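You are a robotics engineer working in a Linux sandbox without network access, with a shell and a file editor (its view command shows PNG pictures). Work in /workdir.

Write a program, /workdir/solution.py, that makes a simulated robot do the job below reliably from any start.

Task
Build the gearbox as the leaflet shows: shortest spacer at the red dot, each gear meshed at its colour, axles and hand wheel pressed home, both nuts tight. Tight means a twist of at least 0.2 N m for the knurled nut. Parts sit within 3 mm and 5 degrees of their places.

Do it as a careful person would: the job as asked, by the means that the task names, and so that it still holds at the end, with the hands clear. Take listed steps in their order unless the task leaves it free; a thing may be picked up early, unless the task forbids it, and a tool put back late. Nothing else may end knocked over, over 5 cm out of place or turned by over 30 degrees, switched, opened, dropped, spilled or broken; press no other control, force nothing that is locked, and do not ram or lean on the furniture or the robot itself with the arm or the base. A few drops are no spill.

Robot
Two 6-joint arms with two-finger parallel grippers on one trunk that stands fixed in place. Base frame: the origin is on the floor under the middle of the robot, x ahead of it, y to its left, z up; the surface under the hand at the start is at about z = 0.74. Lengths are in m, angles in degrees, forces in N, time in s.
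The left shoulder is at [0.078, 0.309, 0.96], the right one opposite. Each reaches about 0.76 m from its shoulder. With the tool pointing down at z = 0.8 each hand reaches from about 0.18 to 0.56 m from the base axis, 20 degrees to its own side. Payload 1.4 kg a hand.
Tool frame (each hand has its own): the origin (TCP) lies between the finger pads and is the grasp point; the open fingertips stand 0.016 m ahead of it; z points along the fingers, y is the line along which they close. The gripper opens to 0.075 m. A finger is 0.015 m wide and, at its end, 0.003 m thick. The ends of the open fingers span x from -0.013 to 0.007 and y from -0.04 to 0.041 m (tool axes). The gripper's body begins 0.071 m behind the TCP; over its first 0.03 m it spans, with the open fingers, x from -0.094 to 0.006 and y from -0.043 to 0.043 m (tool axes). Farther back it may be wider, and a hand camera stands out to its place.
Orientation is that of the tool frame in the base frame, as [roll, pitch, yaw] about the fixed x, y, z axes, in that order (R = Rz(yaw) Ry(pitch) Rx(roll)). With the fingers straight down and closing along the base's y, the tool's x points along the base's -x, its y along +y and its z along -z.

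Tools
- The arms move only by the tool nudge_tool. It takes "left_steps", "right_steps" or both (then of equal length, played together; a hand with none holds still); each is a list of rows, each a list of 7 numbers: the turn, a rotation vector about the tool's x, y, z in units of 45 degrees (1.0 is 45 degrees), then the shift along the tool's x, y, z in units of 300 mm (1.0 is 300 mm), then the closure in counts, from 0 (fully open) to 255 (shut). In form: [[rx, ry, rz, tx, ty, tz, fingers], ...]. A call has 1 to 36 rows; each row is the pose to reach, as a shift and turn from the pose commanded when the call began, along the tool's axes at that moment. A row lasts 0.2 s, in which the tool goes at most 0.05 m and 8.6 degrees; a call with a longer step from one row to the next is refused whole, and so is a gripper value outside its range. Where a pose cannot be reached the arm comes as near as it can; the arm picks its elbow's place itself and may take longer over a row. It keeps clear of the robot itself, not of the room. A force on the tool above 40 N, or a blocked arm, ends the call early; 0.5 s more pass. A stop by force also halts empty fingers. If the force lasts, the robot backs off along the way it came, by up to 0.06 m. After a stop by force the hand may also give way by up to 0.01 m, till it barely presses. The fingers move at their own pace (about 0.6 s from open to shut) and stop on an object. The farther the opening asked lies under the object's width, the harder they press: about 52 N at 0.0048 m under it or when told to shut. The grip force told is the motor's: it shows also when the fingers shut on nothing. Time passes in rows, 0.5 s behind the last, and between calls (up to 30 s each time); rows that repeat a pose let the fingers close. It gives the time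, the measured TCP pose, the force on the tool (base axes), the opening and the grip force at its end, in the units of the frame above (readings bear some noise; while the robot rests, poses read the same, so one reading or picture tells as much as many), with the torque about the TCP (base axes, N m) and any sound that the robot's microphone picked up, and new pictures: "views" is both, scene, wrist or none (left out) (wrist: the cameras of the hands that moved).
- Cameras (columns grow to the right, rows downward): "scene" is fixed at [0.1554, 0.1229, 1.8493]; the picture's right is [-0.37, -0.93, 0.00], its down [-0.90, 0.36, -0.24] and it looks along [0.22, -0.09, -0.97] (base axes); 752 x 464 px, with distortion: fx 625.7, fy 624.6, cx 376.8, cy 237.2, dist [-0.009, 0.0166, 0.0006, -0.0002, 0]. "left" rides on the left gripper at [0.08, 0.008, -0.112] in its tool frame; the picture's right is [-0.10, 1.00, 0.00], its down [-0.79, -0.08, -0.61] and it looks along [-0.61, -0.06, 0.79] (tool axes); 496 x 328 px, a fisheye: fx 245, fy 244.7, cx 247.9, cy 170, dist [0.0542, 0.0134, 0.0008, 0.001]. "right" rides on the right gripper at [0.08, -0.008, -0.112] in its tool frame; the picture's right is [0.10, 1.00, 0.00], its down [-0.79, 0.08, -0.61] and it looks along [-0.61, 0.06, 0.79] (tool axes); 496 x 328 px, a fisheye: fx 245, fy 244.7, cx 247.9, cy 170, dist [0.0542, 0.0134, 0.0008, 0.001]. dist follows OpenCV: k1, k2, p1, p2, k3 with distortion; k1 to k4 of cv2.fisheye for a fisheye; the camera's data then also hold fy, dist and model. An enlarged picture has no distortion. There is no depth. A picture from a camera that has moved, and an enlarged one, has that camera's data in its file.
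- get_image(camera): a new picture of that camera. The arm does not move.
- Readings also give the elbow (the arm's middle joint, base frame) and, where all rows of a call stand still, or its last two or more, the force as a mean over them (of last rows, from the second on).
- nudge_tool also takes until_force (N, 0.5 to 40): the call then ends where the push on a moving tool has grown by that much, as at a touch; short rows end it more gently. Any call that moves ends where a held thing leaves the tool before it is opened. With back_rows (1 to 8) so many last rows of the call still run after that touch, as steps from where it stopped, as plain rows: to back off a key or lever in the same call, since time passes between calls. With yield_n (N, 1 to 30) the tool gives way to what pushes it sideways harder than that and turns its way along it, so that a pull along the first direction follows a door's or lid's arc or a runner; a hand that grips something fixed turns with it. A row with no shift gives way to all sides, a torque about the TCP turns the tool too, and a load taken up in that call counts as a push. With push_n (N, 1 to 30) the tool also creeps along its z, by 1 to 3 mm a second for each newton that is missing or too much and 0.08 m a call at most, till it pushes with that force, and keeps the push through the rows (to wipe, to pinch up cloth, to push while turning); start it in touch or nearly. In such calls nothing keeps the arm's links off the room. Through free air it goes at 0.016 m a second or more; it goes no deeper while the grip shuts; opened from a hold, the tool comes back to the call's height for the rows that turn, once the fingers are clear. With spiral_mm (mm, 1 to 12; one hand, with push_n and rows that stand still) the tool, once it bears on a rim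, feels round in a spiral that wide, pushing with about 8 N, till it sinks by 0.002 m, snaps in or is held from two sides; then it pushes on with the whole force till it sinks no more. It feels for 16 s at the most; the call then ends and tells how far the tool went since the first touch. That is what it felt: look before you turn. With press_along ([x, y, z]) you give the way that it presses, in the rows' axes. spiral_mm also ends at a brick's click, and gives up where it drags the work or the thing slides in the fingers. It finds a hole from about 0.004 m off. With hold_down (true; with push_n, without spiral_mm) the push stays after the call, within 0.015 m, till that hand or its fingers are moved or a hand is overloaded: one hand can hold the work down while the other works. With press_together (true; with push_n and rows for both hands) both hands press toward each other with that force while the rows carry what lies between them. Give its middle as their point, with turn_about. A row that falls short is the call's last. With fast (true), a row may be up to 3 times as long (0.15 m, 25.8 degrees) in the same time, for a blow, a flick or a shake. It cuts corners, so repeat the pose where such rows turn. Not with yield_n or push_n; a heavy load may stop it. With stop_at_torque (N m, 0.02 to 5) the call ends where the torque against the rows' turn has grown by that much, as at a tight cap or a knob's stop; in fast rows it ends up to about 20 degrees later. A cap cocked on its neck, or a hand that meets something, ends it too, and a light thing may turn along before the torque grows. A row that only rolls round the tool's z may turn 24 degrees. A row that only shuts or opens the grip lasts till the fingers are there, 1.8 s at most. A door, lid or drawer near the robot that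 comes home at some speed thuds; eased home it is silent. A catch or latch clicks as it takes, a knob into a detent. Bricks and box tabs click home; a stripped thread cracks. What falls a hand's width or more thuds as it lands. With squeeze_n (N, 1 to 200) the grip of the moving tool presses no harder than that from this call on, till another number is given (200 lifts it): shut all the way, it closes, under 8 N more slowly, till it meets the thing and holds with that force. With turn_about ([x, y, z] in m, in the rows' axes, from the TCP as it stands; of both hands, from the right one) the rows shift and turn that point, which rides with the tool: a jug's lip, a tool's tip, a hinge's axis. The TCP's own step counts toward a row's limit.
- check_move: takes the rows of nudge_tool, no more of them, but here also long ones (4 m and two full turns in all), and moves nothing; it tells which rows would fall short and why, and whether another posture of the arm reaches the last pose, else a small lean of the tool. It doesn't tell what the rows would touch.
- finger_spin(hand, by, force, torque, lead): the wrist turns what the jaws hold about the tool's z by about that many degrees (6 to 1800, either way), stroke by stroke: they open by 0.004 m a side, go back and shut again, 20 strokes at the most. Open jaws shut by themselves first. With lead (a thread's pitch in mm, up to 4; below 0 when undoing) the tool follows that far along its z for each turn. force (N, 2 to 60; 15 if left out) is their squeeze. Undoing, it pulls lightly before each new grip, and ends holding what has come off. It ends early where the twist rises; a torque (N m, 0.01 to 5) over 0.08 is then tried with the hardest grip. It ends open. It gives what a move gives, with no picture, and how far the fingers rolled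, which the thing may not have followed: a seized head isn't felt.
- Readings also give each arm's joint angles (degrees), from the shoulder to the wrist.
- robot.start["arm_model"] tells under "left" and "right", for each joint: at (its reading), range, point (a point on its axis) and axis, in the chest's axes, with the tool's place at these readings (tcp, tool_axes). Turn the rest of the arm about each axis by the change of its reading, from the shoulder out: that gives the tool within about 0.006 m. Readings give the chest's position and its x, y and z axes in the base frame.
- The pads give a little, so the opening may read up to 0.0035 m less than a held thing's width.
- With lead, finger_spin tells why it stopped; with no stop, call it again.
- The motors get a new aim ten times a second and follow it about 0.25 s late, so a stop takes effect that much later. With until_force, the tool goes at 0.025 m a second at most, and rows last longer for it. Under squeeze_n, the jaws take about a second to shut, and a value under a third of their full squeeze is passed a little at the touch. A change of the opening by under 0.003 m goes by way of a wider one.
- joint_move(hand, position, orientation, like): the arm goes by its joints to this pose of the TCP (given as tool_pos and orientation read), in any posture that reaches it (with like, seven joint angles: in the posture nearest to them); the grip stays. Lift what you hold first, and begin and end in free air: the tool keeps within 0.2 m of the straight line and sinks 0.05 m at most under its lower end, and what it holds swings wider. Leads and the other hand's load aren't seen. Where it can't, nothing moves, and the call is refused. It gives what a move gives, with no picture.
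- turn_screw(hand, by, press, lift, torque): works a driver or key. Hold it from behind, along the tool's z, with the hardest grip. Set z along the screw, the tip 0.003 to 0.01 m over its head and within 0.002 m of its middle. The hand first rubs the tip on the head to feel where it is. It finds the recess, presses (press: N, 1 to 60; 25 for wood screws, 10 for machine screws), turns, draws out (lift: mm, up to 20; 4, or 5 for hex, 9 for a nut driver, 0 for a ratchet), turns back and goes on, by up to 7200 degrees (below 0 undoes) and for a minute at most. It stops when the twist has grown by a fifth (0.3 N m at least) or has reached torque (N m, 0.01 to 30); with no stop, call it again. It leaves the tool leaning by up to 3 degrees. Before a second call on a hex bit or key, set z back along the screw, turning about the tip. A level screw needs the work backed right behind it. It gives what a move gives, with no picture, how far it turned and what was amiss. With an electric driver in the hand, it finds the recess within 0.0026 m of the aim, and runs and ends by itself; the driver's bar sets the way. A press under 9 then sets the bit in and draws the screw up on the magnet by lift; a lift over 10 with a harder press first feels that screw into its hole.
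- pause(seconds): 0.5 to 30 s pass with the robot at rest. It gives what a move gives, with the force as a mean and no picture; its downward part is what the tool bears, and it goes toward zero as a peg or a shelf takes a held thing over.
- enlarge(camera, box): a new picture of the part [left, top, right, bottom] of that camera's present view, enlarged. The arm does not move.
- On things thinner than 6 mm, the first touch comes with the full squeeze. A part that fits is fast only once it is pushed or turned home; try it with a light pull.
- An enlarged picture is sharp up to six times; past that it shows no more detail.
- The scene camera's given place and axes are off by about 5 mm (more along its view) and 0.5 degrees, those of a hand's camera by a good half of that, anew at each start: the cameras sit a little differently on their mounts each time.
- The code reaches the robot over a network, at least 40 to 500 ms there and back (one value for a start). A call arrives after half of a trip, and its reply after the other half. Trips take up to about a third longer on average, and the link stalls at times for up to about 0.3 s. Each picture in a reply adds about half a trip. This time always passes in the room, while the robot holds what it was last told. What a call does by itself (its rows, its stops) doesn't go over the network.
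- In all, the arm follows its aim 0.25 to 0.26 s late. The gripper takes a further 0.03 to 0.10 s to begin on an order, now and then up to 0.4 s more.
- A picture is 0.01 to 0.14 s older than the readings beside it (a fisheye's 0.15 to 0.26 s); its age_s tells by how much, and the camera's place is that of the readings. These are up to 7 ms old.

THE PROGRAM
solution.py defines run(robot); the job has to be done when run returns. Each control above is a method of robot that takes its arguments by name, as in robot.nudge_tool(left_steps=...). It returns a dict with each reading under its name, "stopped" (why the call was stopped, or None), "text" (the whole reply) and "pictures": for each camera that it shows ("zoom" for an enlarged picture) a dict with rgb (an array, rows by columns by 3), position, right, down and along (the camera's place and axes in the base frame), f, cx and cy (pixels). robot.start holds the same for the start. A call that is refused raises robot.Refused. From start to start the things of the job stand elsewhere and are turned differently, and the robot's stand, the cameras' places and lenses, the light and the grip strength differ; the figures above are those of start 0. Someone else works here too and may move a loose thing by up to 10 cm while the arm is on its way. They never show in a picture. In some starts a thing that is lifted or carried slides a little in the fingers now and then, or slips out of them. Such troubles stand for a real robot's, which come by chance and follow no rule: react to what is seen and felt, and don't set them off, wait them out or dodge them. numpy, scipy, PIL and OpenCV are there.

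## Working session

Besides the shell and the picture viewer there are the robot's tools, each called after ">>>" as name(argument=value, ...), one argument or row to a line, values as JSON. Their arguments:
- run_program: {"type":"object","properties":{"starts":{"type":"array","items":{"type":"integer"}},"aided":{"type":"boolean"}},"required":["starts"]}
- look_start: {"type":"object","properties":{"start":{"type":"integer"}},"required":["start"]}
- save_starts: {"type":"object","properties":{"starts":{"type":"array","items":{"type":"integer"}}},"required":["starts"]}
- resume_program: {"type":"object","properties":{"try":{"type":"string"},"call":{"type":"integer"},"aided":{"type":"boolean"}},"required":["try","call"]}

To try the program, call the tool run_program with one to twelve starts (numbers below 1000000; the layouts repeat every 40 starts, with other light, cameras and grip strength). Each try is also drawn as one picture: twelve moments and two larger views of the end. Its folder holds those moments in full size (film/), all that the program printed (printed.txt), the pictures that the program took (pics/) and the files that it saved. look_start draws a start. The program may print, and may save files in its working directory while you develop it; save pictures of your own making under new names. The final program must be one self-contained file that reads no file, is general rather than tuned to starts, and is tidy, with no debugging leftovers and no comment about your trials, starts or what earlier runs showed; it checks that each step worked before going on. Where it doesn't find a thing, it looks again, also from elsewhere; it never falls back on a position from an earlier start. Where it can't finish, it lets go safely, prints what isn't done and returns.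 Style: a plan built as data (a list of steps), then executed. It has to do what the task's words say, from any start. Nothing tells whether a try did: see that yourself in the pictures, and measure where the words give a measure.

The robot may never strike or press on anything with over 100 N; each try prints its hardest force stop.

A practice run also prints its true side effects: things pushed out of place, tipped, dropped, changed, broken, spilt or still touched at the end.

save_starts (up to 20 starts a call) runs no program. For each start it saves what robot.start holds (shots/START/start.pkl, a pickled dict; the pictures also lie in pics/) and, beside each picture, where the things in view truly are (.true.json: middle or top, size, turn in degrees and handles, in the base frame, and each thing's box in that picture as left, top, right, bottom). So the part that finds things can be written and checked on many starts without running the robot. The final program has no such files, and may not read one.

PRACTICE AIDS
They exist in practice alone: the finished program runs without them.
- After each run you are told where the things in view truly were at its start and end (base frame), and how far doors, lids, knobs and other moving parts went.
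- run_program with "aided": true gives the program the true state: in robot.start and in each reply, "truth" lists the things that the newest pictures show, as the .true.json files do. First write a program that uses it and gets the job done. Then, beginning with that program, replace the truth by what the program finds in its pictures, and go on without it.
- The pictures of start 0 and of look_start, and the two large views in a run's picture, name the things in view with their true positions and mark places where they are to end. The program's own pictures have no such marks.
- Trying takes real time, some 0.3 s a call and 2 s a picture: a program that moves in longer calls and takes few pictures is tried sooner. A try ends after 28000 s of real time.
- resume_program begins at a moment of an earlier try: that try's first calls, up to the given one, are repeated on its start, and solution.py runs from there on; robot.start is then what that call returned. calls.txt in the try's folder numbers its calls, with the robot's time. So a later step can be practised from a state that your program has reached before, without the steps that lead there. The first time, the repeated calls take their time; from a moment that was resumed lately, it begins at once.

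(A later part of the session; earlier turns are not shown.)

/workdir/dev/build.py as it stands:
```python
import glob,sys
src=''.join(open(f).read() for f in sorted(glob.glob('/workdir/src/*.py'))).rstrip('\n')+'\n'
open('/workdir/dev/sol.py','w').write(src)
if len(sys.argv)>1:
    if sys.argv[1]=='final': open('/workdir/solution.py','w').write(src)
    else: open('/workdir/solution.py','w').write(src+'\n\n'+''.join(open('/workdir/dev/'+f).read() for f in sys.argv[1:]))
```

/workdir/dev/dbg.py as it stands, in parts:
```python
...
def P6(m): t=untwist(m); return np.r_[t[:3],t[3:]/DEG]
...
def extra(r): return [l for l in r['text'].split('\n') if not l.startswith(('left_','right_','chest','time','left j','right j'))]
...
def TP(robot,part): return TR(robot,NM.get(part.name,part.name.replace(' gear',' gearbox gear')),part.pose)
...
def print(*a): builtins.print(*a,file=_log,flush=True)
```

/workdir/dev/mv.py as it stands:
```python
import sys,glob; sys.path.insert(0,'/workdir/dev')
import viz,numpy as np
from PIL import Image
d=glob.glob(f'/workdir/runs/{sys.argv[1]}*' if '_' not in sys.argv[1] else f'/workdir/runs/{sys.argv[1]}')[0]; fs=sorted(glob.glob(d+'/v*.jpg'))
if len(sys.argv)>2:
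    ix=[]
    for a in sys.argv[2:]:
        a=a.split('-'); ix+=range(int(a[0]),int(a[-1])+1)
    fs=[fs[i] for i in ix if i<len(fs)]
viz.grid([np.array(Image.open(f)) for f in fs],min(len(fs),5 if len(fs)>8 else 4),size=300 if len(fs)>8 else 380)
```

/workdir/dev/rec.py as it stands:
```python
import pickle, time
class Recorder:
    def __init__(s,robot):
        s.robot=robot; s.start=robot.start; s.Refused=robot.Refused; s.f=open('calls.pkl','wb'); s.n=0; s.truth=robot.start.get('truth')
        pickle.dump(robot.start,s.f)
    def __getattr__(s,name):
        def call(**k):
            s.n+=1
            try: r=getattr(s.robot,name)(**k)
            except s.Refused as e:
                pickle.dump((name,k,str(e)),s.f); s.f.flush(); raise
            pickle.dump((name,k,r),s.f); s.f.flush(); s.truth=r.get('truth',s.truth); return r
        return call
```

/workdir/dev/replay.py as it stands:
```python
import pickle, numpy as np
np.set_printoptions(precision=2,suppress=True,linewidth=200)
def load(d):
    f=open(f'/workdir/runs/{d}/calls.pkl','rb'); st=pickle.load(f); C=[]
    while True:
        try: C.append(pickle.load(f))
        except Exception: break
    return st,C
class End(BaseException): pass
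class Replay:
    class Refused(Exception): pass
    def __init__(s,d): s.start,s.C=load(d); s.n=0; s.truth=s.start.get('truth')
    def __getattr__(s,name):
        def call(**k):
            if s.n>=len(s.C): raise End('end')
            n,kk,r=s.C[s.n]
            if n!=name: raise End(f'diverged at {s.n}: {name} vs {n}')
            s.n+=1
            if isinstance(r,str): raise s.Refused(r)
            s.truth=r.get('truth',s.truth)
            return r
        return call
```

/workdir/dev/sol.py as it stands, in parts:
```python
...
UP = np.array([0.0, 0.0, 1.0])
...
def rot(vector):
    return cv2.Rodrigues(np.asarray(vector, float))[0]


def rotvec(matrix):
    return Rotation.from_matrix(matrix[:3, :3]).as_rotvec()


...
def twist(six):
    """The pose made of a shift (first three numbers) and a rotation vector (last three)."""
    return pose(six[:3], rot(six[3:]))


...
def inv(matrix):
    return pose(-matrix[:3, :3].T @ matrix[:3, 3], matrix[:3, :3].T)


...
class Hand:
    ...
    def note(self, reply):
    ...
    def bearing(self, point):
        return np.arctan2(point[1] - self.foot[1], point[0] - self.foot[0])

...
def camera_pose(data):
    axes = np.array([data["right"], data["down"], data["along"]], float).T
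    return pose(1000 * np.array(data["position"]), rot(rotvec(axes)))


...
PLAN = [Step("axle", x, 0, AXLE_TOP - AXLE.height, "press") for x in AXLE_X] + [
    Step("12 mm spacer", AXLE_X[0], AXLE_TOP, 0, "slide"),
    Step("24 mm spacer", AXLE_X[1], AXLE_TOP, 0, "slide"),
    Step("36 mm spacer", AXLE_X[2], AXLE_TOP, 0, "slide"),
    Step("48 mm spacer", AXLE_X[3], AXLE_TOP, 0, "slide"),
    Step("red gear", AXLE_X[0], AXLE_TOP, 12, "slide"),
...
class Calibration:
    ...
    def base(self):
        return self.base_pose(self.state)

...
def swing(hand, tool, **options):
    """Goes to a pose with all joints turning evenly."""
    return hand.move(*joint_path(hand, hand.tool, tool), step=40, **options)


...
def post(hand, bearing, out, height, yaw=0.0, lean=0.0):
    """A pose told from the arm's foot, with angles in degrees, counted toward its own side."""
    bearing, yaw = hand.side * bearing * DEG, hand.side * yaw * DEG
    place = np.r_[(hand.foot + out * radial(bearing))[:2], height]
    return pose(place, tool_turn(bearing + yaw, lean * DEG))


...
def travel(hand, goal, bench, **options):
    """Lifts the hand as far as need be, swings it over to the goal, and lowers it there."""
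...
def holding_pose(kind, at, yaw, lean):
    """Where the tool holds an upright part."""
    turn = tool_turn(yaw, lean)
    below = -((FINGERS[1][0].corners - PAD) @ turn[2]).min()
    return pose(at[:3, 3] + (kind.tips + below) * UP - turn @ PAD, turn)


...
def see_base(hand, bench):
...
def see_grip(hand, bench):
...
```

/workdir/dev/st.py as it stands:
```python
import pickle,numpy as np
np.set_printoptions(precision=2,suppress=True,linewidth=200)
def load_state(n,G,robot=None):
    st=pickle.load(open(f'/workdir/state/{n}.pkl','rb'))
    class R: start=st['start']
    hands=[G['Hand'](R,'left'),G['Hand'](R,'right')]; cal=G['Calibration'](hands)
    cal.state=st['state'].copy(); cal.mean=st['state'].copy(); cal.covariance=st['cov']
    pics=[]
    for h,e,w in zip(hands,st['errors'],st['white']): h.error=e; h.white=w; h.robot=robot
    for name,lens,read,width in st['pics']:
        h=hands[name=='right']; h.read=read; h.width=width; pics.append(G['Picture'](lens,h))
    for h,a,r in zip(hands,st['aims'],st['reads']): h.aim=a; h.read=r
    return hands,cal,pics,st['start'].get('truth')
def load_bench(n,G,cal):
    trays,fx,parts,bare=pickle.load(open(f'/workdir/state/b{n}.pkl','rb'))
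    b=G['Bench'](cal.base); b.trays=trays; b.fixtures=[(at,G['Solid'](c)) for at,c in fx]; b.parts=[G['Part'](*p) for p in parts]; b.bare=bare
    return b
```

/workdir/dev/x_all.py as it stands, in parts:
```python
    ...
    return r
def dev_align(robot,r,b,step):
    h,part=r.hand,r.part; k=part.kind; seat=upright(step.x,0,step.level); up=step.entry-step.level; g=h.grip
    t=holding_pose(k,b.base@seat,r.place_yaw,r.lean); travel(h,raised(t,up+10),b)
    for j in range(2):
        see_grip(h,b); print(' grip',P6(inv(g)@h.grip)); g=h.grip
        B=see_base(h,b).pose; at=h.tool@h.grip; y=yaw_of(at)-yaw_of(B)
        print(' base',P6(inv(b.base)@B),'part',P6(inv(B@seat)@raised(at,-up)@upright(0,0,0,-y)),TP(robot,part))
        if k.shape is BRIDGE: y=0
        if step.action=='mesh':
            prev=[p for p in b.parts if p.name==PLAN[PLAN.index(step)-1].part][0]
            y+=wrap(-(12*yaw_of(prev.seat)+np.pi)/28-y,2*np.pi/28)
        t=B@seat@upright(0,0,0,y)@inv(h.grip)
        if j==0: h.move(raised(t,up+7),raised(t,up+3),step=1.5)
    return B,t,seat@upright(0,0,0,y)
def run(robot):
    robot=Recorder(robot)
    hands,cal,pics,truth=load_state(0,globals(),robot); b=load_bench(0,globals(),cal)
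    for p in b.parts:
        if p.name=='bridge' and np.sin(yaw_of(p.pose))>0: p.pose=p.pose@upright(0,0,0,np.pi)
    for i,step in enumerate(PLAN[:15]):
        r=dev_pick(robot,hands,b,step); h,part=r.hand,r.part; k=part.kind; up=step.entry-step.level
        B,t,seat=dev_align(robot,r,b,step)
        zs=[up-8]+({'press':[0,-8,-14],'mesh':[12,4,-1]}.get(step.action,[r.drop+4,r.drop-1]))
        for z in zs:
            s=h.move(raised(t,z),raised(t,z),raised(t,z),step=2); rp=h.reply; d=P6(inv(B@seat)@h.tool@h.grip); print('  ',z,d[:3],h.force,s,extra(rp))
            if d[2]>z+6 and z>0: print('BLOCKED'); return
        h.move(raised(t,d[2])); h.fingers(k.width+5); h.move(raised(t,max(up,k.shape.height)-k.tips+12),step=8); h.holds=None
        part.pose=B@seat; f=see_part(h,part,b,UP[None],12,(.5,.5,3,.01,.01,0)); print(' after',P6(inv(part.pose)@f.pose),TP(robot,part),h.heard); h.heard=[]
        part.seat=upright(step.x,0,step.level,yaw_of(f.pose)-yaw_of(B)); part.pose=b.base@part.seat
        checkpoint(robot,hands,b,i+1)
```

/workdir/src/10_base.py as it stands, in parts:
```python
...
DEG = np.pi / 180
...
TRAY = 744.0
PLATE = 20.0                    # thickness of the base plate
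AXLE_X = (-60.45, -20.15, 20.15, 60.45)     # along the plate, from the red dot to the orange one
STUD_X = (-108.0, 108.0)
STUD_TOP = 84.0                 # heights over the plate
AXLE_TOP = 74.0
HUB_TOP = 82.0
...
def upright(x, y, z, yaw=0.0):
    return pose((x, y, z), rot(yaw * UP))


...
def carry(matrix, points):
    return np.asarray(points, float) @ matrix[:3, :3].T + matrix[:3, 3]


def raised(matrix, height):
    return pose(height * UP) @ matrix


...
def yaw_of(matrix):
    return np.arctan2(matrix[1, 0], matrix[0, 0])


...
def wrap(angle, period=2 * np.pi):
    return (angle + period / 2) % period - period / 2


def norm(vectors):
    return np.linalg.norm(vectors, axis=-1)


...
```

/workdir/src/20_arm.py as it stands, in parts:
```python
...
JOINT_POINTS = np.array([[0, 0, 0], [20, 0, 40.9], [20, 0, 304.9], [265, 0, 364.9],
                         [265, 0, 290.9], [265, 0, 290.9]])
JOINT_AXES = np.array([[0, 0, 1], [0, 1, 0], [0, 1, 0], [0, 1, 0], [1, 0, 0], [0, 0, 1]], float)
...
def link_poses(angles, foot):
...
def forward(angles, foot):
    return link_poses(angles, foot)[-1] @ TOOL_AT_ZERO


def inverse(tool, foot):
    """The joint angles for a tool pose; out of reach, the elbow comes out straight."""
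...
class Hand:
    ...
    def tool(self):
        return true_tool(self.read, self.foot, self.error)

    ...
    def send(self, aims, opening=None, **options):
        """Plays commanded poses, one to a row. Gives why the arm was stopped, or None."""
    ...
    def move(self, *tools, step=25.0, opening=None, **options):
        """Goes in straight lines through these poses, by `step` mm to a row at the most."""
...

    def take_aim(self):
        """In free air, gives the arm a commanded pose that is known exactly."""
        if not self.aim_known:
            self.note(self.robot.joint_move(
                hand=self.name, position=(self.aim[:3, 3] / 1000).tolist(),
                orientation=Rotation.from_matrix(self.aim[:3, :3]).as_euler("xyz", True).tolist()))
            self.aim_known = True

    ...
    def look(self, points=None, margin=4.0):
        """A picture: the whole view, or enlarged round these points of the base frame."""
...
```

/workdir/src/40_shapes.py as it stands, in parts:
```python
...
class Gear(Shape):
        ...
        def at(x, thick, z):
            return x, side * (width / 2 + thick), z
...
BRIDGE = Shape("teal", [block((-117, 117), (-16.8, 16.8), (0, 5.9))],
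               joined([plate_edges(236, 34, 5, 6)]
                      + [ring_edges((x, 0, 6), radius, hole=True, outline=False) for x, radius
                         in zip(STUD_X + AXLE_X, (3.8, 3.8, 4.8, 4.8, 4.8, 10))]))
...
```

>>> resume_program(
  try="008_start0",
  call=97,
  aided=true,
)

```text
start 0: the program ran to its end; ended at 175 s after 13 calls; force stops 0; side effects: gearbox axle3 is still touched; picture: runs/013_start0/film.png
truly, at the start (base frame, m): gearbox base middle [0.424, 0.061, 0.792], turned 174.0 degrees; shortest spacer middle [0.383, 0.295, 0.75], turned 178.0 degrees; red gearbox gear middle [0.346, -0.237, 0.755], turned -90.0 degrees; short spacer middle [0.314, 0.5, 0.752], turned 44.0 degrees; blue gearbox gear middle [0.377, -0.406, 0.751], turned 102.0 degrees; long spacer middle [0.41, 0.215, 0.762], turned -141.0 degrees; green gearbox gear middle [0.346, -0.157, 0.755], turned -90.0 degrees; longest spacer middle [0.454, 0.383, 0.768], turned 7.0 degrees; orange gearbox gear middle [0.421, -0.232, 0.761], turned -90.0 degrees; gearbox pillar middle [0.62, -0.204, 0.771], turned 31.0 degrees; gearbox pillar middle [0.565, -0.028, 0.771], turned -160.0 degrees; gearbox bridge middle [0.329, 0.322, 0.759], turned -92.0 degrees; steel axle middle [0.487, 0.396, 0.788], turned -92.0 degrees; steel axle middle [0.485, 0.342, 0.788], turned -92.0 degrees; steel axle middle [0.483, 0.287, 0.788], turned -92.0 degrees; steel axle middle [0.481, 0.232, 0.788], turned -92.0 degrees
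truly, at the end (base frame, m): gearbox base middle [0.424, 0.061, 0.792], turned 174.0 degrees; shortest spacer middle [0.383, 0.295, 0.75], turned 178.0 degrees; red gearbox gear middle [0.346, -0.237, 0.755], turned -90.0 degrees; short spacer middle [0.314, 0.5, 0.752], turned 44.0 degrees; blue gearbox gear middle [0.377, -0.406, 0.751], turned 102.0 degrees; long spacer middle [0.41, 0.215, 0.762], turned -141.0 degrees; green gearbox gear middle [0.346, -0.157, 0.755], turned -90.0 degrees; longest spacer middle [0.454, 0.383, 0.768], turned 7.0 degrees; orange gearbox gear middle [0.421, -0.232, 0.761], turned -90.0 degrees; gearbox pillar middle [0.62, -0.204, 0.771], turned 31.0 degrees; gearbox pillar middle [0.565, -0.028, 0.771], turned -160.0 degrees; gearbox bridge middle [0.329, 0.322, 0.759], turned -92.0 degrees; steel axle middle [0.487, 0.396, 0.788], turned -92.0 degrees; steel axle middle [0.485, 0.342, 0.788], turned -92.0 degrees; steel axle middle [0.483, 0.287, 0.788], turned -92.0 degrees; steel axle middle [0.482, 0.055, 0.806], turned -112.0 degrees
```

```bash
cd /workdir; cat runs/013_start0/log.txt; python3 dev/mv.py 013
```

```text
axle left cost 0.0 lean 20 yaws 350 330 drop 0
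 seen [ 1.09 -1.17 -1.49  0.01 -0.04 -0.  ]
 seen [ 0.77 -0.62 -0.85  0.01  0.02  0.  ] off [-0.11 -0.45 -1.21  0.21  0.18  0.15]
 width 6.8999999999999995
 grip [-0.28 -0.12 -0.09  0.02  0.42 -0.  ]
 base [-0.22  0.18  0.17  0.07 -0.15  0.07] part [-0.01 -0.63 11.36 -0.27 -0.1  -0.  ] ([0.484, 0.055], [0.774, 0.862], 0)
 grip [-0.08 -0.06  0.   -0.04 -0.04 -0.  ]
 base [-0.77 -0.36  0.1   0.09 -0.19  0.15] part [ 1.4   0.16  4.25  0.06 -0.29  0.  ] ([0.483, 0.055], [0.767, 0.855], 0)
   6.0 [-2.41 -0.11 12.4 ] [ 0.38 -0.56 10.56] None []
BLOCKED
```

View /tmp/a.png

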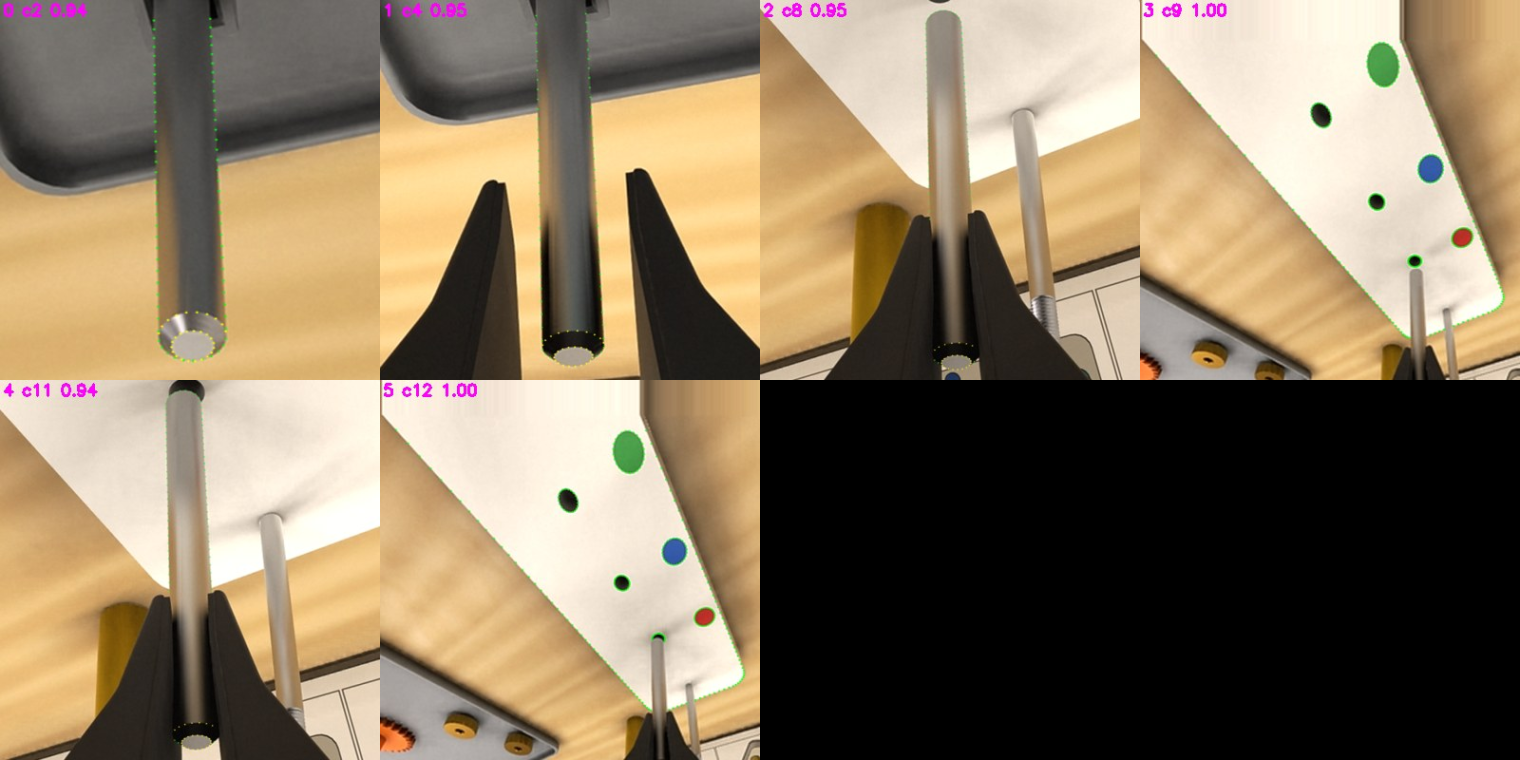

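```bash
cd /workdir; sed -i 's/^PLATE = 20.0/PLATE = 22.0/; s/^STUD_TOP = 84.0/STUD_TOP = 82.0/; s/^AXLE_TOP = 74.0/AXLE_TOP = 72.0/' src/10_base.py
python3 - <<'E'
import pickle
for n in (0,1,2,3,4,5,6,7,9,10):
    st=pickle.load(open(f'state/{n}.pkl','rb'))
    st['state'][[18,40]]+=2; st['errors']=[st['state'][:22].copy(),st['state'][22:44].copy()]
    pickle.dump(st,open(f'state/{n}.pkl','wb'))
E
cat > dev/x_joint.py <<'E'
def run(robot):
    robot=Recorder(robot)
    hands,cal,pics,truth=load_state(0,globals(),robot); h=hands[0]
    t=post(h,-20,450,880,0,15); swing(h,raised(t,30)); h.move(t,step=3)
    def watch(tag,n):
        q=inverse(h.aim,h.foot); t0=h.reply['time']; E=[]
        for i in range(n):
            h.look(h.tool[None,:3,3]); E.append((inverse(h.read,h.foot)-q)/DEG)
            if i: robot.pause(seconds=.5*i)
        print(tag,' | '.join(' '.join('%.0f'%(100*v) for v in col) for col in np.array(E).T))
    watch('arrive',7)
    for j in (0,1,2,3,4):
        for d in (1,.3,-.3,-1):
            q=inverse(h.aim,h.foot); q[j]+=d*DEG; h.send([forward(q,h.foot)]); watch(f'J{j+1} {d}',5)
    h.aim_known=False; t0=robot.pause(seconds=.5)['time']; h.take_aim(); print(h.reply['time']-t0,extra(h.reply)); watch('jm',5)
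E
python3 dev/build.py rec.py st.py dbg.py x_joint.py;  export OMP_NUM_THREADS=1 OPENBLAS_NUM_THREADS=1; python3 dev/t_stock.py /tmp/a.png 0 1 2 3 4 & python3 dev/t_stock.py /tmp/b.png 5 6 7 9 10; wait
```

```text
5 13 err 2.1 4.2 axle 78 76 -0 83 74 -56 57 -0 77 69 -0 65 -11 84 -0 82 -4 67 -7 97 96 94 94 -46 83 82 76 76 -0 [77.2  -3.09]
0 14 err 1.6 4.4 axle 77 55 -0 82 79 -54 66 -0 78 70 -9 59 -5 86 -0 54 -2 60 -12 88 84 86 84 -47 81 80 78 78 -0 [77.21 -4.17]
6 14 err 2.0 5.1 axle 76 97 -0 87 71 -53 64 -0 88 62 -0 68 -6 94 -4 91 -0 76 -12 92 90 88 85 -45 75 75 74 71 -0 [77.5  -5.17]
1 14 err 2.3 8.4 bridge 78 42 -0 71 62 -52 52 -0 76 70 -6 65 -7 92 -0 88 -2 61 -12 99 98 97 90 -43 83 77 77 75 -0 [82.45 -6.07]
2 13 err 1.8 3.5 48 mm spacer 78 91 -0 74 66 -50 67 -0 79 53 -0 71 -6 91 -3 56 -3 75 -8 84 87 80 76 -39 76 73 73 73 -0 [79.39 -3.62]
7 14 err 2.3 4.5 axle 76 95 -0 93 84 -55 74 -0 94 89 -9 76 -9 95 -6 62 -0 80 -4 96 95 93 86 -50 85 81 80 79 -0 [75.98 -6.95]
3 13 err 2.1 4.1 axle 82 97 -0 89 84 -55 64 -0 96 77 -0 74 -10 68 -0 95 -0 73 -11 96 96 91 87 -53 86 84 82 79 -0 [76.49 -4.94]
9 14 err 1.5 4.5 axle 77 81 -0 87 83 -53 75 -0 80 80 -0 69 -10 77 -0 89 -3 76 -7 96 94 94 86 -37 78 78 76 74 -0 [80.25 -5.  ]
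4 14 err 1.7 5.0 axle 73 85 -0 64 55 -45 65 -0 90 53 -11 54 -7 88 -0 90 -0 59 -6 95 95 95 92 -40 78 77 73 72 -0 [78.24 -5.1 ]
10 14 err 1.8 4.9 axle 76 66 -0 86 83 -57 60 -0 87 76 -0 79 -5 94 -0 59 -0 69 -11 96 93 90 89 -36 77 76 76 73 -0 [79.5  -6.01]
```

>>> resume_program(
  try="008_start0",
  call=97,
  aided=true,
)

```text
start 0: the program ran to its end; ended at 360 s after 226 calls; force stops 0; side effects: none; picture: runs/014_start0/film.png
truly, at the start (base frame, m): gearbox base middle [0.424, 0.061, 0.792], turned 174.0 degrees; shortest spacer middle [0.383, 0.295, 0.75], turned 178.0 degrees; red gearbox gear middle [0.346, -0.237, 0.755], turned -90.0 degrees; short spacer middle [0.314, 0.5, 0.752], turned 44.0 degrees; blue gearbox gear middle [0.377, -0.406, 0.751], turned 102.0 degrees; long spacer middle [0.41, 0.215, 0.762], turned -141.0 degrees; green gearbox gear middle [0.346, -0.157, 0.755], turned -90.0 degrees; longest spacer middle [0.454, 0.383, 0.768], turned 7.0 degrees; orange gearbox gear middle [0.421, -0.232, 0.761], turned -90.0 degrees; gearbox pillar middle [0.62, -0.204, 0.771], turned 31.0 degrees; gearbox pillar middle [0.565, -0.028, 0.771], turned -160.0 degrees; gearbox bridge middle [0.329, 0.322, 0.759], turned -92.0 degrees; steel axle middle [0.487, 0.396, 0.788], turned -92.0 degrees; steel axle middle [0.485, 0.342, 0.788], turned -92.0 degrees; steel axle middle [0.483, 0.287, 0.788], turned -92.0 degrees; steel axle middle [0.481, 0.232, 0.788], turned -92.0 degrees
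truly, at the end (base frame, m): gearbox base middle [0.424, 0.061, 0.792], turned 174.0 degrees; shortest spacer middle [0.383, 0.295, 0.75], turned 178.0 degrees; red gearbox gear middle [0.346, -0.237, 0.755], turned -90.0 degrees; short spacer middle [0.314, 0.5, 0.752], turned 44.0 degrees; blue gearbox gear middle [0.377, -0.406, 0.751], turned 102.0 degrees; long spacer middle [0.41, 0.215, 0.762], turned -141.0 degrees; green gearbox gear middle [0.346, -0.157, 0.755], turned -90.0 degrees; longest spacer middle [0.454, 0.383, 0.768], turned 7.0 degrees; orange gearbox gear middle [0.421, -0.232, 0.761], turned -90.0 degrees; gearbox pillar middle [0.62, -0.204, 0.771], turned 31.0 degrees; gearbox pillar middle [0.565, -0.028, 0.771], turned -160.0 degrees; gearbox bridge middle [0.329, 0.322, 0.759], turned -92.0 degrees; steel axle middle [0.487, 0.396, 0.788], turned -92.0 degrees; steel axle middle [0.485, 0.342, 0.788], turned -92.0 degrees; steel axle middle [0.483, 0.287, 0.788], turned -92.0 degrees; steel axle middle [0.481, 0.232, 0.788], turned -92.0 degrees
```

```bash
cd /workdir; cat runs/014_start0/log.txt
```

```text
arrive -2 -2 -2 -2 -2 -2 -6 | -4 -4 -2 -3 -1 0 -1 | -23 -23 -24 -20 -20 -20 -15 | 39 39 41 39 39 40 38 | -20 -20 -20 -20 -20 -20 -19 | -20 -20 -20 -20 -19 -19 -18
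J1 1 9 9 8 8 8 | 13 16 16 18 17 | -37 -39 -40 -45 -44 | 20 19 19 22 21 | -21 -21 -21 -21 -21 | -14 -14 -13 -13 -13
J1 0.3 12 12 8 8 8 | 14 15 13 14 16 | -34 -34 -25 -25 -26 | 16 17 14 13 15 | -22 -22 -21 -22 -22 | -16 -16 -14 -14 -14
J1 -0.3 18 17 17 17 16 | 11 11 12 11 12 | -6 -6 -9 -10 -11 | 15 14 14 15 15 | -22 -22 -22 -22 -21 | -13 -12 -12 -12 -11
J1 -1 15 15 15 15 14 | 33 33 34 35 33 | -57 -59 -58 -59 -54 | 20 22 21 22 19 | -23 -23 -24 -23 -23 | -15 -16 -16 -16 -16
J2 1 19 19 19 19 19 | -0 0 1 1 2 | -15 -16 -14 -15 -14 | 3 3 1 2 1 | -22 -23 -23 -23 -23 | -19 -19 -19 -19 -19
J2 0.3 19 19 19 19 19 | -28 -28 -29 -28 -27 | 44 44 46 47 46 | -33 -33 -33 -34 -33 | -21 -21 -21 -21 -21 | -17 -17 -16 -16 -17
J2 -0.3 14 14 14 14 14 | 4 3 2 2 3 | -3 -3 -1 -0 -5 | -13 -13 -15 -16 -14 | -21 -21 -21 -21 -21 | -19 -19 -19 -19 -20
J2 -1 22 22 22 22 22 | 30 32 33 30 30 | -23 -23 -24 -20 -22 | 10 11 12 10 12 | -29 -28 -27 -27 -27 | -18 -18 -18 -18 -18
J3 1 14 14 14 14 14 | 19 18 18 17 19 | -47 -47 -46 -47 -51 | 20 20 19 20 21 | -22 -23 -23 -23 -23 | -18 -18 -18 -18 -18
J3 0.3 17 17 17 17 17 | 10 10 12 11 10 | -50 -50 -53 -54 -54 | 28 27 28 29 29 | -21 -21 -21 -21 -21 | -18 -18 -19 -19 -19
J3 -0.3 19 19 19 19 19 | 10 10 10 10 10 | -24 -24 -24 -24 -24 | 27 27 27 27 26 | -22 -22 -22 -22 -22 | -19 -19 -19 -19 -19
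J3 -1 17 17 17 17 18 | 19 19 20 19 20 | -23 -22 -25 -26 -28 | 9 8 9 9 9 | -25 -26 -26 -26 -26 | -17 -17 -17 -17 -18
J4 1 7 7 7 7 7 | 11 11 11 9 9 | -5 -5 -5 -1 -3 | -25 -25 -25 -26 -24 | -22 -22 -22 -22 -22 | -16 -16 -16 -15 -15
J4 0.3 14 14 14 14 14 | -23 -23 -22 -25 -25 | 59 59 58 62 61 | -56 -56 -55 -57 -55 | -22 -22 -22 -22 -22 | -17 -17 -17 -17 -17
J4 -0.3 13 13 13 13 12 | -8 -8 -8 -9 -5 | -9 -8 -8 -7 -13 | -10 -10 -11 -12 -9 | -23 -22 -22 -22 -22 | -16 -16 -16 -16 -15
J4 -1 15 15 15 16 16 | -4 -4 -5 -3 -4 | -27 -27 -28 -31 -30 | 56 55 57 57 56 | -23 -23 -23 -23 -23 | -18 -18 -17 -18 -18
J5 1 8 7 7 7 7 | -6 -6 -7 -7 -8 | -18 -18 -15 -16 -11 | 47 47 46 48 45 | -23 -24 -24 -23 -23 | -8 -8 -8 -8 -7
J5 0.3 14 14 12 13 13 | -5 -5 -5 -3 -4 | -15 -15 -15 -19 -18 | 47 47 47 48 47 | -53 -53 -52 -53 -52 | -8 -8 -7 -7 -7
J5 -0.3 1 1 -1 -0 -2 | -2 -2 -2 -0 -0 | -20 -20 -21 -24 -24 | 44 44 44 44 44 | -23 -23 -23 -23 -22 | -5 -5 -4 -5 -3
J5 -1 1 2 2 2 2 | -7 -5 -5 -5 -5 | -25 -28 -28 -28 -28 | 52 53 53 54 54 | 31 32 32 32 32 | -5 -6 -6 -6 -6
0.7999999999999545 []
jm 0 0 0 0 0 | 7 7 17 16 14 | -42 -42 -57 -56 -56 | 54 54 57 56 56 | 32 31 32 32 31 | -5 -5 -1 -1 -1
```

```bash
cd /workdir; cat > /tmp/v.py <<'E'
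import sys,pickle; sys.path.insert(0,'/workdir/dev')
from sol import *
from st import load_state
from replay import load
hands,cal,pics,truth=load_state(0,globals()); h=hands[0]
st,C=load('014_start0'); aim=h.aim; prev=None
for i,(n,k,r) in enumerate(C):
    if n=='nudge_tool':
        row=np.array(k['left_steps'][-1]); aim=aim@twist(np.r_[row[3:6]*300,row[:3]*45*DEG])
        h.note(r); a=h.read
        if C[i+1][0]!='enlarge': continue
        d=C[i+1][2]['pictures']['zoom']; b=camera_pose(d)@inv(h.read_mount); R=rot(-h.bearing(aim[:3,3])*UP)
        h.note(C[i+3][2]); c=h.read
        print(R@(a[:3,3]-aim[:3,3]),R@(b[:3,3]-aim[:3,3]),R@(c[:3,3]-aim[:3,3]),R@rotvec(b@inv(aim))/DEG,round(r['time']-C[i-1][2].get('time',0),1),r['left_joint angles'],r['left_ft_force'])
E
python3 /tmp/v.py
```

```text
[-0.39 -0.66  1.34] [-0.49 -0.59  1.26] [-0.39 -0.66  1.24] [-0.16  0.12 -0.26] 2.8 [18.7, 40.4, 0.0, 71.8, 56.1, 88.4, 0.6] [0.9, -0.5, 1.5]
[0.72 0.06 0.64] [0.8  0.17 0.66] [0.82 0.09 0.54] [-0.18 -0.05 -0.09] 0.8 [17.6, 40.5, 0.0, 71.7, 55.9, 88.4, 0.7] [-2.8, 1.2, -1.5]
[0.64 0.53 0.54] [0.79 0.45 0.46] [0.42 0.25 0.24] [-0.18 -0.04 -0.08] 0.8 [17.3, 40.6, 0.0, 71.7, 55.8, 88.4, 0.7] [0.5, -0.1, 0.3]
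[-0.35  0.76 -0.66] [-0.49  0.85 -0.56] [-0.22  0.69 -0.66] [-0.19  0.19  0.  ] 0.8 [17.5, 40.5, 0.0, 72.0, 55.8, 88.4, 0.7] [-0.6, 0.2, 0.2]
[1.36 0.7  0.04] [1.5  0.64 0.06] [1.39 0.6  0.04] [-0.19 -0.05 -0.05] 0.8 [18.5, 40.7, 0.0, 71.6, 55.8, 88.4, 0.7] [-1.3, 0.5, 0.1]
[0.31 0.99 0.18] [0.64 1.01 0.69] [0.35 0.9  0.18] [-0.18 -0.13 -0.04] 0.8 [18.5, 41.4, 0.0, 72.0, 55.6, 88.4, 0.7] [-1.6, -0.6, 0.7]
[-0.51  1.07 -0.1 ] [-0.34  1.02  0.17] [-0.51  1.07 -0.1 ] [-0.17 -0.18 -0.01] 0.7 [18.5, 41.4, 0.0, 72.6, 55.3, 88.4, 0.7] [0.5, 0.4, 0.5]
[ 0.61  0.46 -0.62] [ 0.63  0.61 -0.13] [ 0.7   0.49 -0.52] [-0.17 -0.13 -0.09] 0.8 [18.6, 41.5, 0.0, 72.1, 55.5, 88.4, 0.7] [-3.3, 0.7, -0.8]
[ 0.82  1.04 -1.06] [ 0.28  1.04 -1.2 ] [ 0.5   1.03 -1.26] [-0.24  0.16 -0.01] 0.9 [18.5, 40.8, 0.0, 71.7, 55.8, 88.4, 0.7] [3.7, -1.4, 1.1]
[0.95 0.67 0.36] [1.2  0.6  0.69] [1.05 0.7  0.36] [-0.18 -0.09 -0.08] 0.8 [18.5, 40.6, 0.0, 72.7, 55.8, 88.4, 0.7] [-1.9, 0.3, -1.2]
[1.16 0.76 1.27] [1.18 0.83 1.45] [1.26 0.79 1.37] [-0.17 -0.13 -0.05] 0.8 [18.5, 40.6, 0.0, 72.8, 56.0, 88.4, 0.7] [-2.9, 0.7, -0.3]
[-0.06  0.84  0.16] [-0.09  0.99  0.32] [-0.06  0.84  0.16] [-0.18  0.12 -0.03] 0.8 [18.5, 40.6, 0.0, 72.7, 56.0, 88.4, 0.7] [-0.3, -0.1, 0.5]
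[ 0.12  0.9  -0.26] [ 0.47  0.72 -0.4 ] [ 0.31  0.97 -0.16] [-0.21  0.05 -0.05] 0.8 [18.5, 40.6, 0.0, 71.9, 55.8, 88.4, 0.7] [-2.3, 0.4, 0.3]
[ 1.08  0.11 -0.69] [ 1.15  0.05 -0.57] [ 1.08  0.11 -0.59] [-0.19 -0.19 -0.13] 0.8 [18.6, 40.6, 0.0, 72.0, 56.4, 88.4, 0.7] [1.5, 1.0, -0.1]
[-0.15  0.62 -0.98] [-0.19  0.56 -0.86] [-0.15  0.62 -0.98] [-0.19 -0.21 -0.07] 0.8 [18.5, 40.2, 0.0, 72.6, 56.4, 88.4, 0.7] [4.2, -1.3, 0.8]
[0.79 0.64 0.91] [0.95 0.45 0.96] [0.88 0.67 0.91] [-0.19 -0.27 -0.07] 0.8 [18.6, 40.3, 0.0, 72.0, 56.6, 88.4, 0.7] [-3.9, 1.4, -0.2]
[-0.85  0.66  1.34] [-0.99  0.64  1.45] [-0.73  0.6   1.44] [-0.19  0.24 -0.07] 0.8 [18.5, 40.4, 0.0, 71.8, 56.2, 88.4, 0.7] [-2.3, 1.3, -1.1]
[-0.9   0.08  1.2 ] [-1.04 -0.03  1.18] [-0.99  0.04  1.1 ] [-0.21  0.23 -0.05] 0.8 [18.6, 40.4, 0.0, 71.9, 56.1, 89.4, 0.8] [1.6, -0.3, 0.6]
[-1.03 -0.41  0.9 ] [-1.23 -0.42  1.01] [-1.06 -0.32  1.  ] [-0.51  0.27 -0.05] 0.7 [18.6, 40.4, 0.0, 71.9, 56.1, 89.4, 0.8] [-1.4, 0.1, 0.0]
[-0.89 -0.87  1.  ] [-0.87 -0.58  1.  ] [-0.76 -0.93  1.  ] [-0.21  0.22 -0.09] 0.9 [18.7, 40.4, 0.0, 71.8, 56.1, 89.4, 0.8] [-2.2, 1.5, -0.2]
[-0.76  1.01  1.14] [-0.92  0.98  1.54] [-0.83  1.2   1.04] [0.31 0.21 0.02] 0.8 [18.7, 40.4, 0.0, 71.8, 56.1, 88.9, 0.8] [0.6, 0.4, -0.4]
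```

```bash
cd /workdir
python3 - <<'E'
s=open('src/20_arm.py').read()
s=s.replace('''    def take_aim(self''','''    def motion(self, point):
        """How a point that rides with the tool moves as each of the first three joints turns."""
        links = link_poses(inverse(self.aim, self.foot), self.foot)
        return np.array([np.cross(link[:3, :3] @ axis, point - carry(link, on_axis))
                         for link, axis, on_axis in zip(links[:3], JOINT_AXES, JOINT_POINTS)]).T

    def turn_joints(self, by, shares=(1,), **options):
        """Turns the first joints alone. The wrist, which friction makes coarse, stays as it is."""
        angles, change = inverse(self.aim, self.foot), np.r_[by, 0, 0, 0]
        return self.send([forward(angles + share * change, self.foot) for share in shares], **options)

    def take_aim(self''')
open('src/20_arm.py','w').write(s)
s=open('dev/x_all.py').read()
a=s.index('def dev_align'); b=s.index('def run(')
s=s[:a]+'''def dev_align(robot,r,b,step):
    h,part=r.hand,r.part; k=part.kind; seat=upright(step.x,0,step.level); up=step.entry-step.level; g=h.grip
    t=holding_pose(k,b.base@seat,r.place_yaw,r.lean); travel(h,raised(t,up+10),b)
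    for j in range(7):
        if j<2: see_grip(h,b); print(' grip',P6(inv(g)@h.grip)); g=h.grip
        B=see_base(h,b).pose; at=h.tool@h.grip; y=yaw_of(at)-yaw_of(B)
        if k.shape is BRIDGE: y=0
        if step.action=='mesh':
            prev=[p for p in b.parts if p.name==PLAN[PLAN.index(step)-1].part][0]
            y+=wrap(-(12*yaw_of(prev.seat)+np.pi)/28-y,2*np.pi/28)
        t=B@seat@upright(0,0,0,y)@inv(h.grip)
        M=h.motion(at[:3,3]); down=M[:,1]/-M[2,1]
        miss=carry(B,(step.x,0,step.entry))-3*down-at[:3,3]
        print(' miss',rot(-h.bearing(at[:3,3])*UP)@miss,P6(inv(t@h.grip)@at)[3:],TP(robot,part))
        if j==0: h.move(raised(t,up+3),step=3); continue
        if norm(miss+miss[2]*down)<.6 and abs(miss[2])<1.8: break
        h.turn_joints(np.linalg.solve(M,miss),(.5,1))
    h.turn_joints((0,(8-miss[2])/-M[2,1],0),np.r_[np.linspace(.15,1,7),1,1]); d=P6(inv(t@h.grip)@h.tool@h.grip); print(' plunge',d-(0,0,up,0,0,0),h.force)
    return B,t,seat@upright(0,0,0,y)
'''+s[b:]
s=s.replace("zs=[up-8]","zs=[up-10]")
open('dev/x_all.py','w').write(s)
E
python3 dev/build.py rec.py st.py dbg.py x_all.py
```

```text
(no output)
```

>>> resume_program(
  try="008_start0",
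  call=97,
  aided=true,
)

```text
start 0: the program ran to its end; ended at 316 s after 125 calls; force stops 0; side effects: gearbox spacer0 is still touched; picture: runs/015_start0/film.png
truly, at the start (base frame, m): gearbox base middle [0.424, 0.061, 0.792], turned 174.0 degrees; shortest spacer middle [0.383, 0.295, 0.75], turned 178.0 degrees; red gearbox gear middle [0.346, -0.237, 0.755], turned -90.0 degrees; short spacer middle [0.314, 0.5, 0.752], turned 44.0 degrees; blue gearbox gear middle [0.377, -0.406, 0.751], turned 102.0 degrees; long spacer middle [0.41, 0.215, 0.762], turned -141.0 degrees; green gearbox gear middle [0.346, -0.157, 0.755], turned -90.0 degrees; longest spacer middle [0.454, 0.383, 0.768], turned 7.0 degrees; orange gearbox gear middle [0.421, -0.232, 0.761], turned -90.0 degrees; gearbox pillar middle [0.62, -0.204, 0.771], turned 31.0 degrees; gearbox pillar middle [0.565, -0.028, 0.771], turned -160.0 degrees; gearbox bridge middle [0.329, 0.322, 0.759], turned -92.0 degrees; steel axle middle [0.487, 0.396, 0.788], turned -92.0 degrees; steel axle middle [0.485, 0.342, 0.788], turned -92.0 degrees; steel axle middle [0.483, 0.287, 0.788], turned -92.0 degrees; steel axle middle [0.481, 0.232, 0.788], turned -92.0 degrees
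truly, at the end (base frame, m): gearbox base middle [0.424, 0.061, 0.792], turned 174.0 degrees; shortest spacer middle [0.483, 0.053, 0.84], turned 177.0 degrees; red gearbox gear middle [0.346, -0.237, 0.755], turned -90.0 degrees; short spacer middle [0.314, 0.5, 0.752], turned 44.0 degrees; blue gearbox gear middle [0.377, -0.406, 0.751], turned 102.0 degrees; long spacer middle [0.409, 0.215, 0.762], turned -141.0 degrees; green gearbox gear middle [0.346, -0.157, 0.755], turned -90.0 degrees; longest spacer middle [0.454, 0.383, 0.768], turned 7.0 degrees; orange gearbox gear middle [0.421, -0.232, 0.761], turned -90.0 degrees; gearbox pillar middle [0.62, -0.204, 0.771], turned 31.0 degrees; gearbox pillar middle [0.565, -0.028, 0.771], turned -160.0 degrees; gearbox bridge middle [0.329, 0.322, 0.759], turned -92.0 degrees; steel axle middle [0.444, 0.059, 0.794], turned -133.0 degrees; steel axle middle [0.364, 0.068, 0.79], turned -123.0 degrees; steel axle middle [0.404, 0.064, 0.79], turned -142.0 degrees; steel axle middle [0.485, 0.054, 0.79], turned -113.0 degrees
```

```bash
cd /workdir; cat runs/015_start0/log.txt | tr -s ' '
```

```text
axle left cost 0.0 lean 20 yaws 350 330 drop 0
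 seen [ 0.78 -1.54 -1.26 -0.04 0.2 -0. ]
 seen [ 3.9 -2.18 -3.02 0.1 0.01 -0. ] off [-0.1 -0.95 -0.76 0.11 0.26 0.12]
 width 6.8
 grip [ 3.5 -0.03 2.41 -0.42 -1.32 -0. ]
 miss [-5.69 -0.45 -9.4 ] [-0.18 -1.07 -0. ] ([0.489, 0.053], [0.777, 0.865], 0)
 grip [-2.47 0.51 -2.59 0.16 1.34 -0. ]
 miss [ 4.28 -0.55 3.04] [0.16 1.33 0. ] ([0.483, 0.056], [0.766, 0.855], 1)
 miss [ 0.44 -0.57 -0.1 ] [0.09 0.85 0. ] ([0.486, 0.054], [0.77, 0.858], 1)
 miss [-0.98 -0.52 -0.49] [0.1 0.79 0. ] ([0.487, 0.054], [0.77, 0.858], 1)
 miss [ 1.41 -0.49 1.28] [0.12 1.09 0. ] ([0.485, 0.054], [0.769, 0.857], 1)
 miss [-0.56 -0.37 -0.62] [0.08 0.84 0. ] ([0.487, 0.053], [0.77, 0.859], 1)
 plunge [-2.64 0.98 -5.27 0.21 1.61 -0.02] [-0.71 -0.11 -0.14]
 6.0 [-2.8 0.69 10.01] [ 1.7 -0.73 8.46] None []
 0 [-1.13 0.58 4.5 ] [-0.54 0.47 4.65] None []
 -8 [-1.1 1.07 -2.11] [ 0.85 -0.11 10.23] None []
 -14 [-1.59 0.44 -6.95] [-1.57 1.34 11.97] None ['heard: snap']
 after [ 0.29 0.5 1. 0.27 -0.07 -0. ] ([0.484, 0.055], [0.746, 0.834], 0) ['heard: snap']
== ck 1 call 29
axle left cost 0.0 lean 20 yaws 10 330 drop 0
 seen [ 4.21 0.91 -2.68 0.03 -0.09 -0. ]
 seen [ 1.64 -0.06 -1.98 0. -0. 0. ] off [-0.38 0.28 -2.18 -0.18 0.14 -0.26]
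 width 6.8999999999999995
 grip [ 0.08 0.1 -2.17 -0.22 0.61 -0. ]
 miss [ 0.56 -0.07 -3.75] [-0.34 0.39 0. ] ([0.445, 0.059], [0.776, 0.864], 0)
 grip [ 0.14 0.14 -1.13 0.06 0. 0. ]
 miss [2.29 0.39 2.45] [-0.25 0.38 0. ] ([0.442, 0.06], [0.77, 0.858], 0)
 miss [-0.11 0.46 0.53] [-0.22 0.02 0. ] ([0.445, 0.058], [0.773, 0.861], 0)
 plunge [-2.62 -0.06 -4.1 -0.07 0.74 0.09] [-2.12 1.36 0.11]
 6.0 [-1.07 -1.45 7.32] [ 0.66 -0.09 0.78] None []
 0 [-0.34 -0.35 3.14] [ 0.36 -0.03 1.55] None []
 -8 [-0.48 0.56 -4.04] [ 0.34 -0.23 6.31] None []
 -14 [-0.84 0.6 -6.71] [-1.04 0.69 12.55] None []
 after [ 0.02 0.62 3.88 0.24 -0.3 -0. ] ([0.444, 0.059], [0.75, 0.838], 1) []
== ck 2 call 52
axle left cost 0.0 lean 20 yaws 0 310 drop 0
 seen [ 4.1 -0.66 0.2 -0.01 -0.03 0. ]
 seen [-0.16 -0.02 -0.46 0.03 0.01 0. ] off [ 0.78 0.06 -0.98 -0.18 0.04 0.09]
 width 6.8
 grip [-0.1 0.67 0.32 0.16 0.27 0. ]
 miss [ 5.43 0.48 -8.3 ] [0.02 0.57 0. ] ([0.401, 0.065], [0.773, 0.861], 0)
 grip [ 0.09 0.02 -0.15 0.04 0.09 0. ]
 miss [ 3.5 0.66 -1.9 ] [0.04 0.2 0. ] ([0.402, 0.064], [0.767, 0.855], 0)
 miss [1.63 0.48 1.51] [-0.01 0.43 0. ] ([0.404, 0.063], [0.764, 0.852], 0)
 miss [-3.53 0.37 -0.91] [ 0.15 -0.12 -0. ] ([0.408, 0.061], [0.766, 0.854], 0)
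 miss [ 2.85 -0.07 3.17] [-0.07 0.59 0. ] ([0.403, 0.064], [0.762, 0.85], 0)
 miss [-0.81 -0.15 -0.05] [0.08 0.12 0. ] ([0.406, 0.062], [0.765, 0.854], 0)
 miss [-0.95 -0.18 -0.32] [0.1 0.1 0. ] ([0.406, 0.062], [0.766, 0.854], 0)
 plunge [-0.77 0.7 -2.12 -0.15 0.56 0.11] [ 0.57 -0.47 1.24]
 6.0 [-0.55 0.06 7.18] [ 1.65 -1.47 2.65] None []
 0 [-0.55 -0.69 3.68] [-0.77 0.4 8.05] None []
 -8 [-0.9 -0.25 -2.26] [-1.5 1.09 12.37] None ['heard: snap']
 -14 [-0.61 -0.51 -3.64] [-2.7 2.35 24.93] None []
 after [ 0.14 -0.25 0.35 -0. 0.06 0. ] ([0.404, 0.064], [0.746, 0.834], 0) ['heard: snap']
== ck 3 call 84
axle left cost 0.0 lean 20 yaws 0 330 drop 0
 seen [ 0.89 0.87 -2.46 0.02 -0.08 -0. ]
 seen [ 5.11 -0.65 -1.79 0.01 0.02 0. ] off [ 0.79 -0.31 -2.09 0.32 0.02 -0. ]
 width 6.8
 grip [-0.22 0.06 3.9 -0.13 0.45 -0. ]
 miss [-3.46 -0.24 -9.64] [-0.2 0.36 0. ] ([0.368, 0.065], [0.775, 0.863], 0)
 grip [-0.25 -0.02 0.11 -0. 0.01 0. ]
 miss [ 4.48 -0.16 0.55] [-0.21 0.71 0. ] ([0.362, 0.07], [0.765, 0.853], 1)
 miss [ 0.12 -0.25 -0.96] [-0.31 0. 0. ] ([0.365, 0.068], [0.766, 0.854], 0)
 miss [-0.3 -0.23 -0.59] [-0.31 -0.04 -0. ] ([0.365, 0.067], [0.766, 0.854], 0)
 plunge [ 0.05 0.57 -4.25 -0.08 0.82 0.04] [-0.06 -0.03 0.9 ]
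 6.0 [ 0.01 -0.09 6.78] [ 2.24 -0.85 2.43] None []
 0 [-0.3 -0.05 4.07] [-0.84 0.87 8.12] None []
 -8 [-0.19 0.46 -1.97] [-2.48 2.01 14.75] None ['heard: snap']
 -14 [ 2.19 1.05 -3.35] [-3.97 2.41 25.03] None []
 after [ 0.36 -0.44 0.43 -0.05 0.61 -0. ] ([0.364, 0.068], [0.746, 0.834], 1) ['heard: snap']
== ck 4 call 109
12 mm spacer left cost 3.3 lean 20 yaws 0 0 drop 0
 seen [ 1.32 -1.7 -1.39 -0. 0.04 0. ]
 seen [ 1.15 0.76 0.4 0.03 0.01 -0. ] off [ 1.45 0.04 -2.42 0.11 0.39 0.2 ]
 width 12.7
 grip [ 1.38 -1.19 -1.09 -0.04 0.94 -0. ]
 miss [-1.91 -3.02 -7.62] [-0.12 0.95 -0. ] ([0.485, 0.056], [0.846, 0.858], 0)
 grip [ 0.48 0.02 -0.42 -0.16 0.47 0. ]
 miss [ 1.66 -1.46 3.67] [ 0.1 1.02 -0. ] ([0.481, 0.056], [0.835, 0.847], 1)
 miss [-0.43 -0.03 -0.98] [-0.32 0.41 0. ] ([0.482, 0.054], [0.84, 0.852], 1)
 plunge [-0.76 0.73 -2.22 0.06 1.05 0. ] [ 0.98 -0.61 0.82]
 62.0 [ 1.64 -0.43 68.1 ] [-0.48 -0.23 7.18] None []
BLOCKED
```

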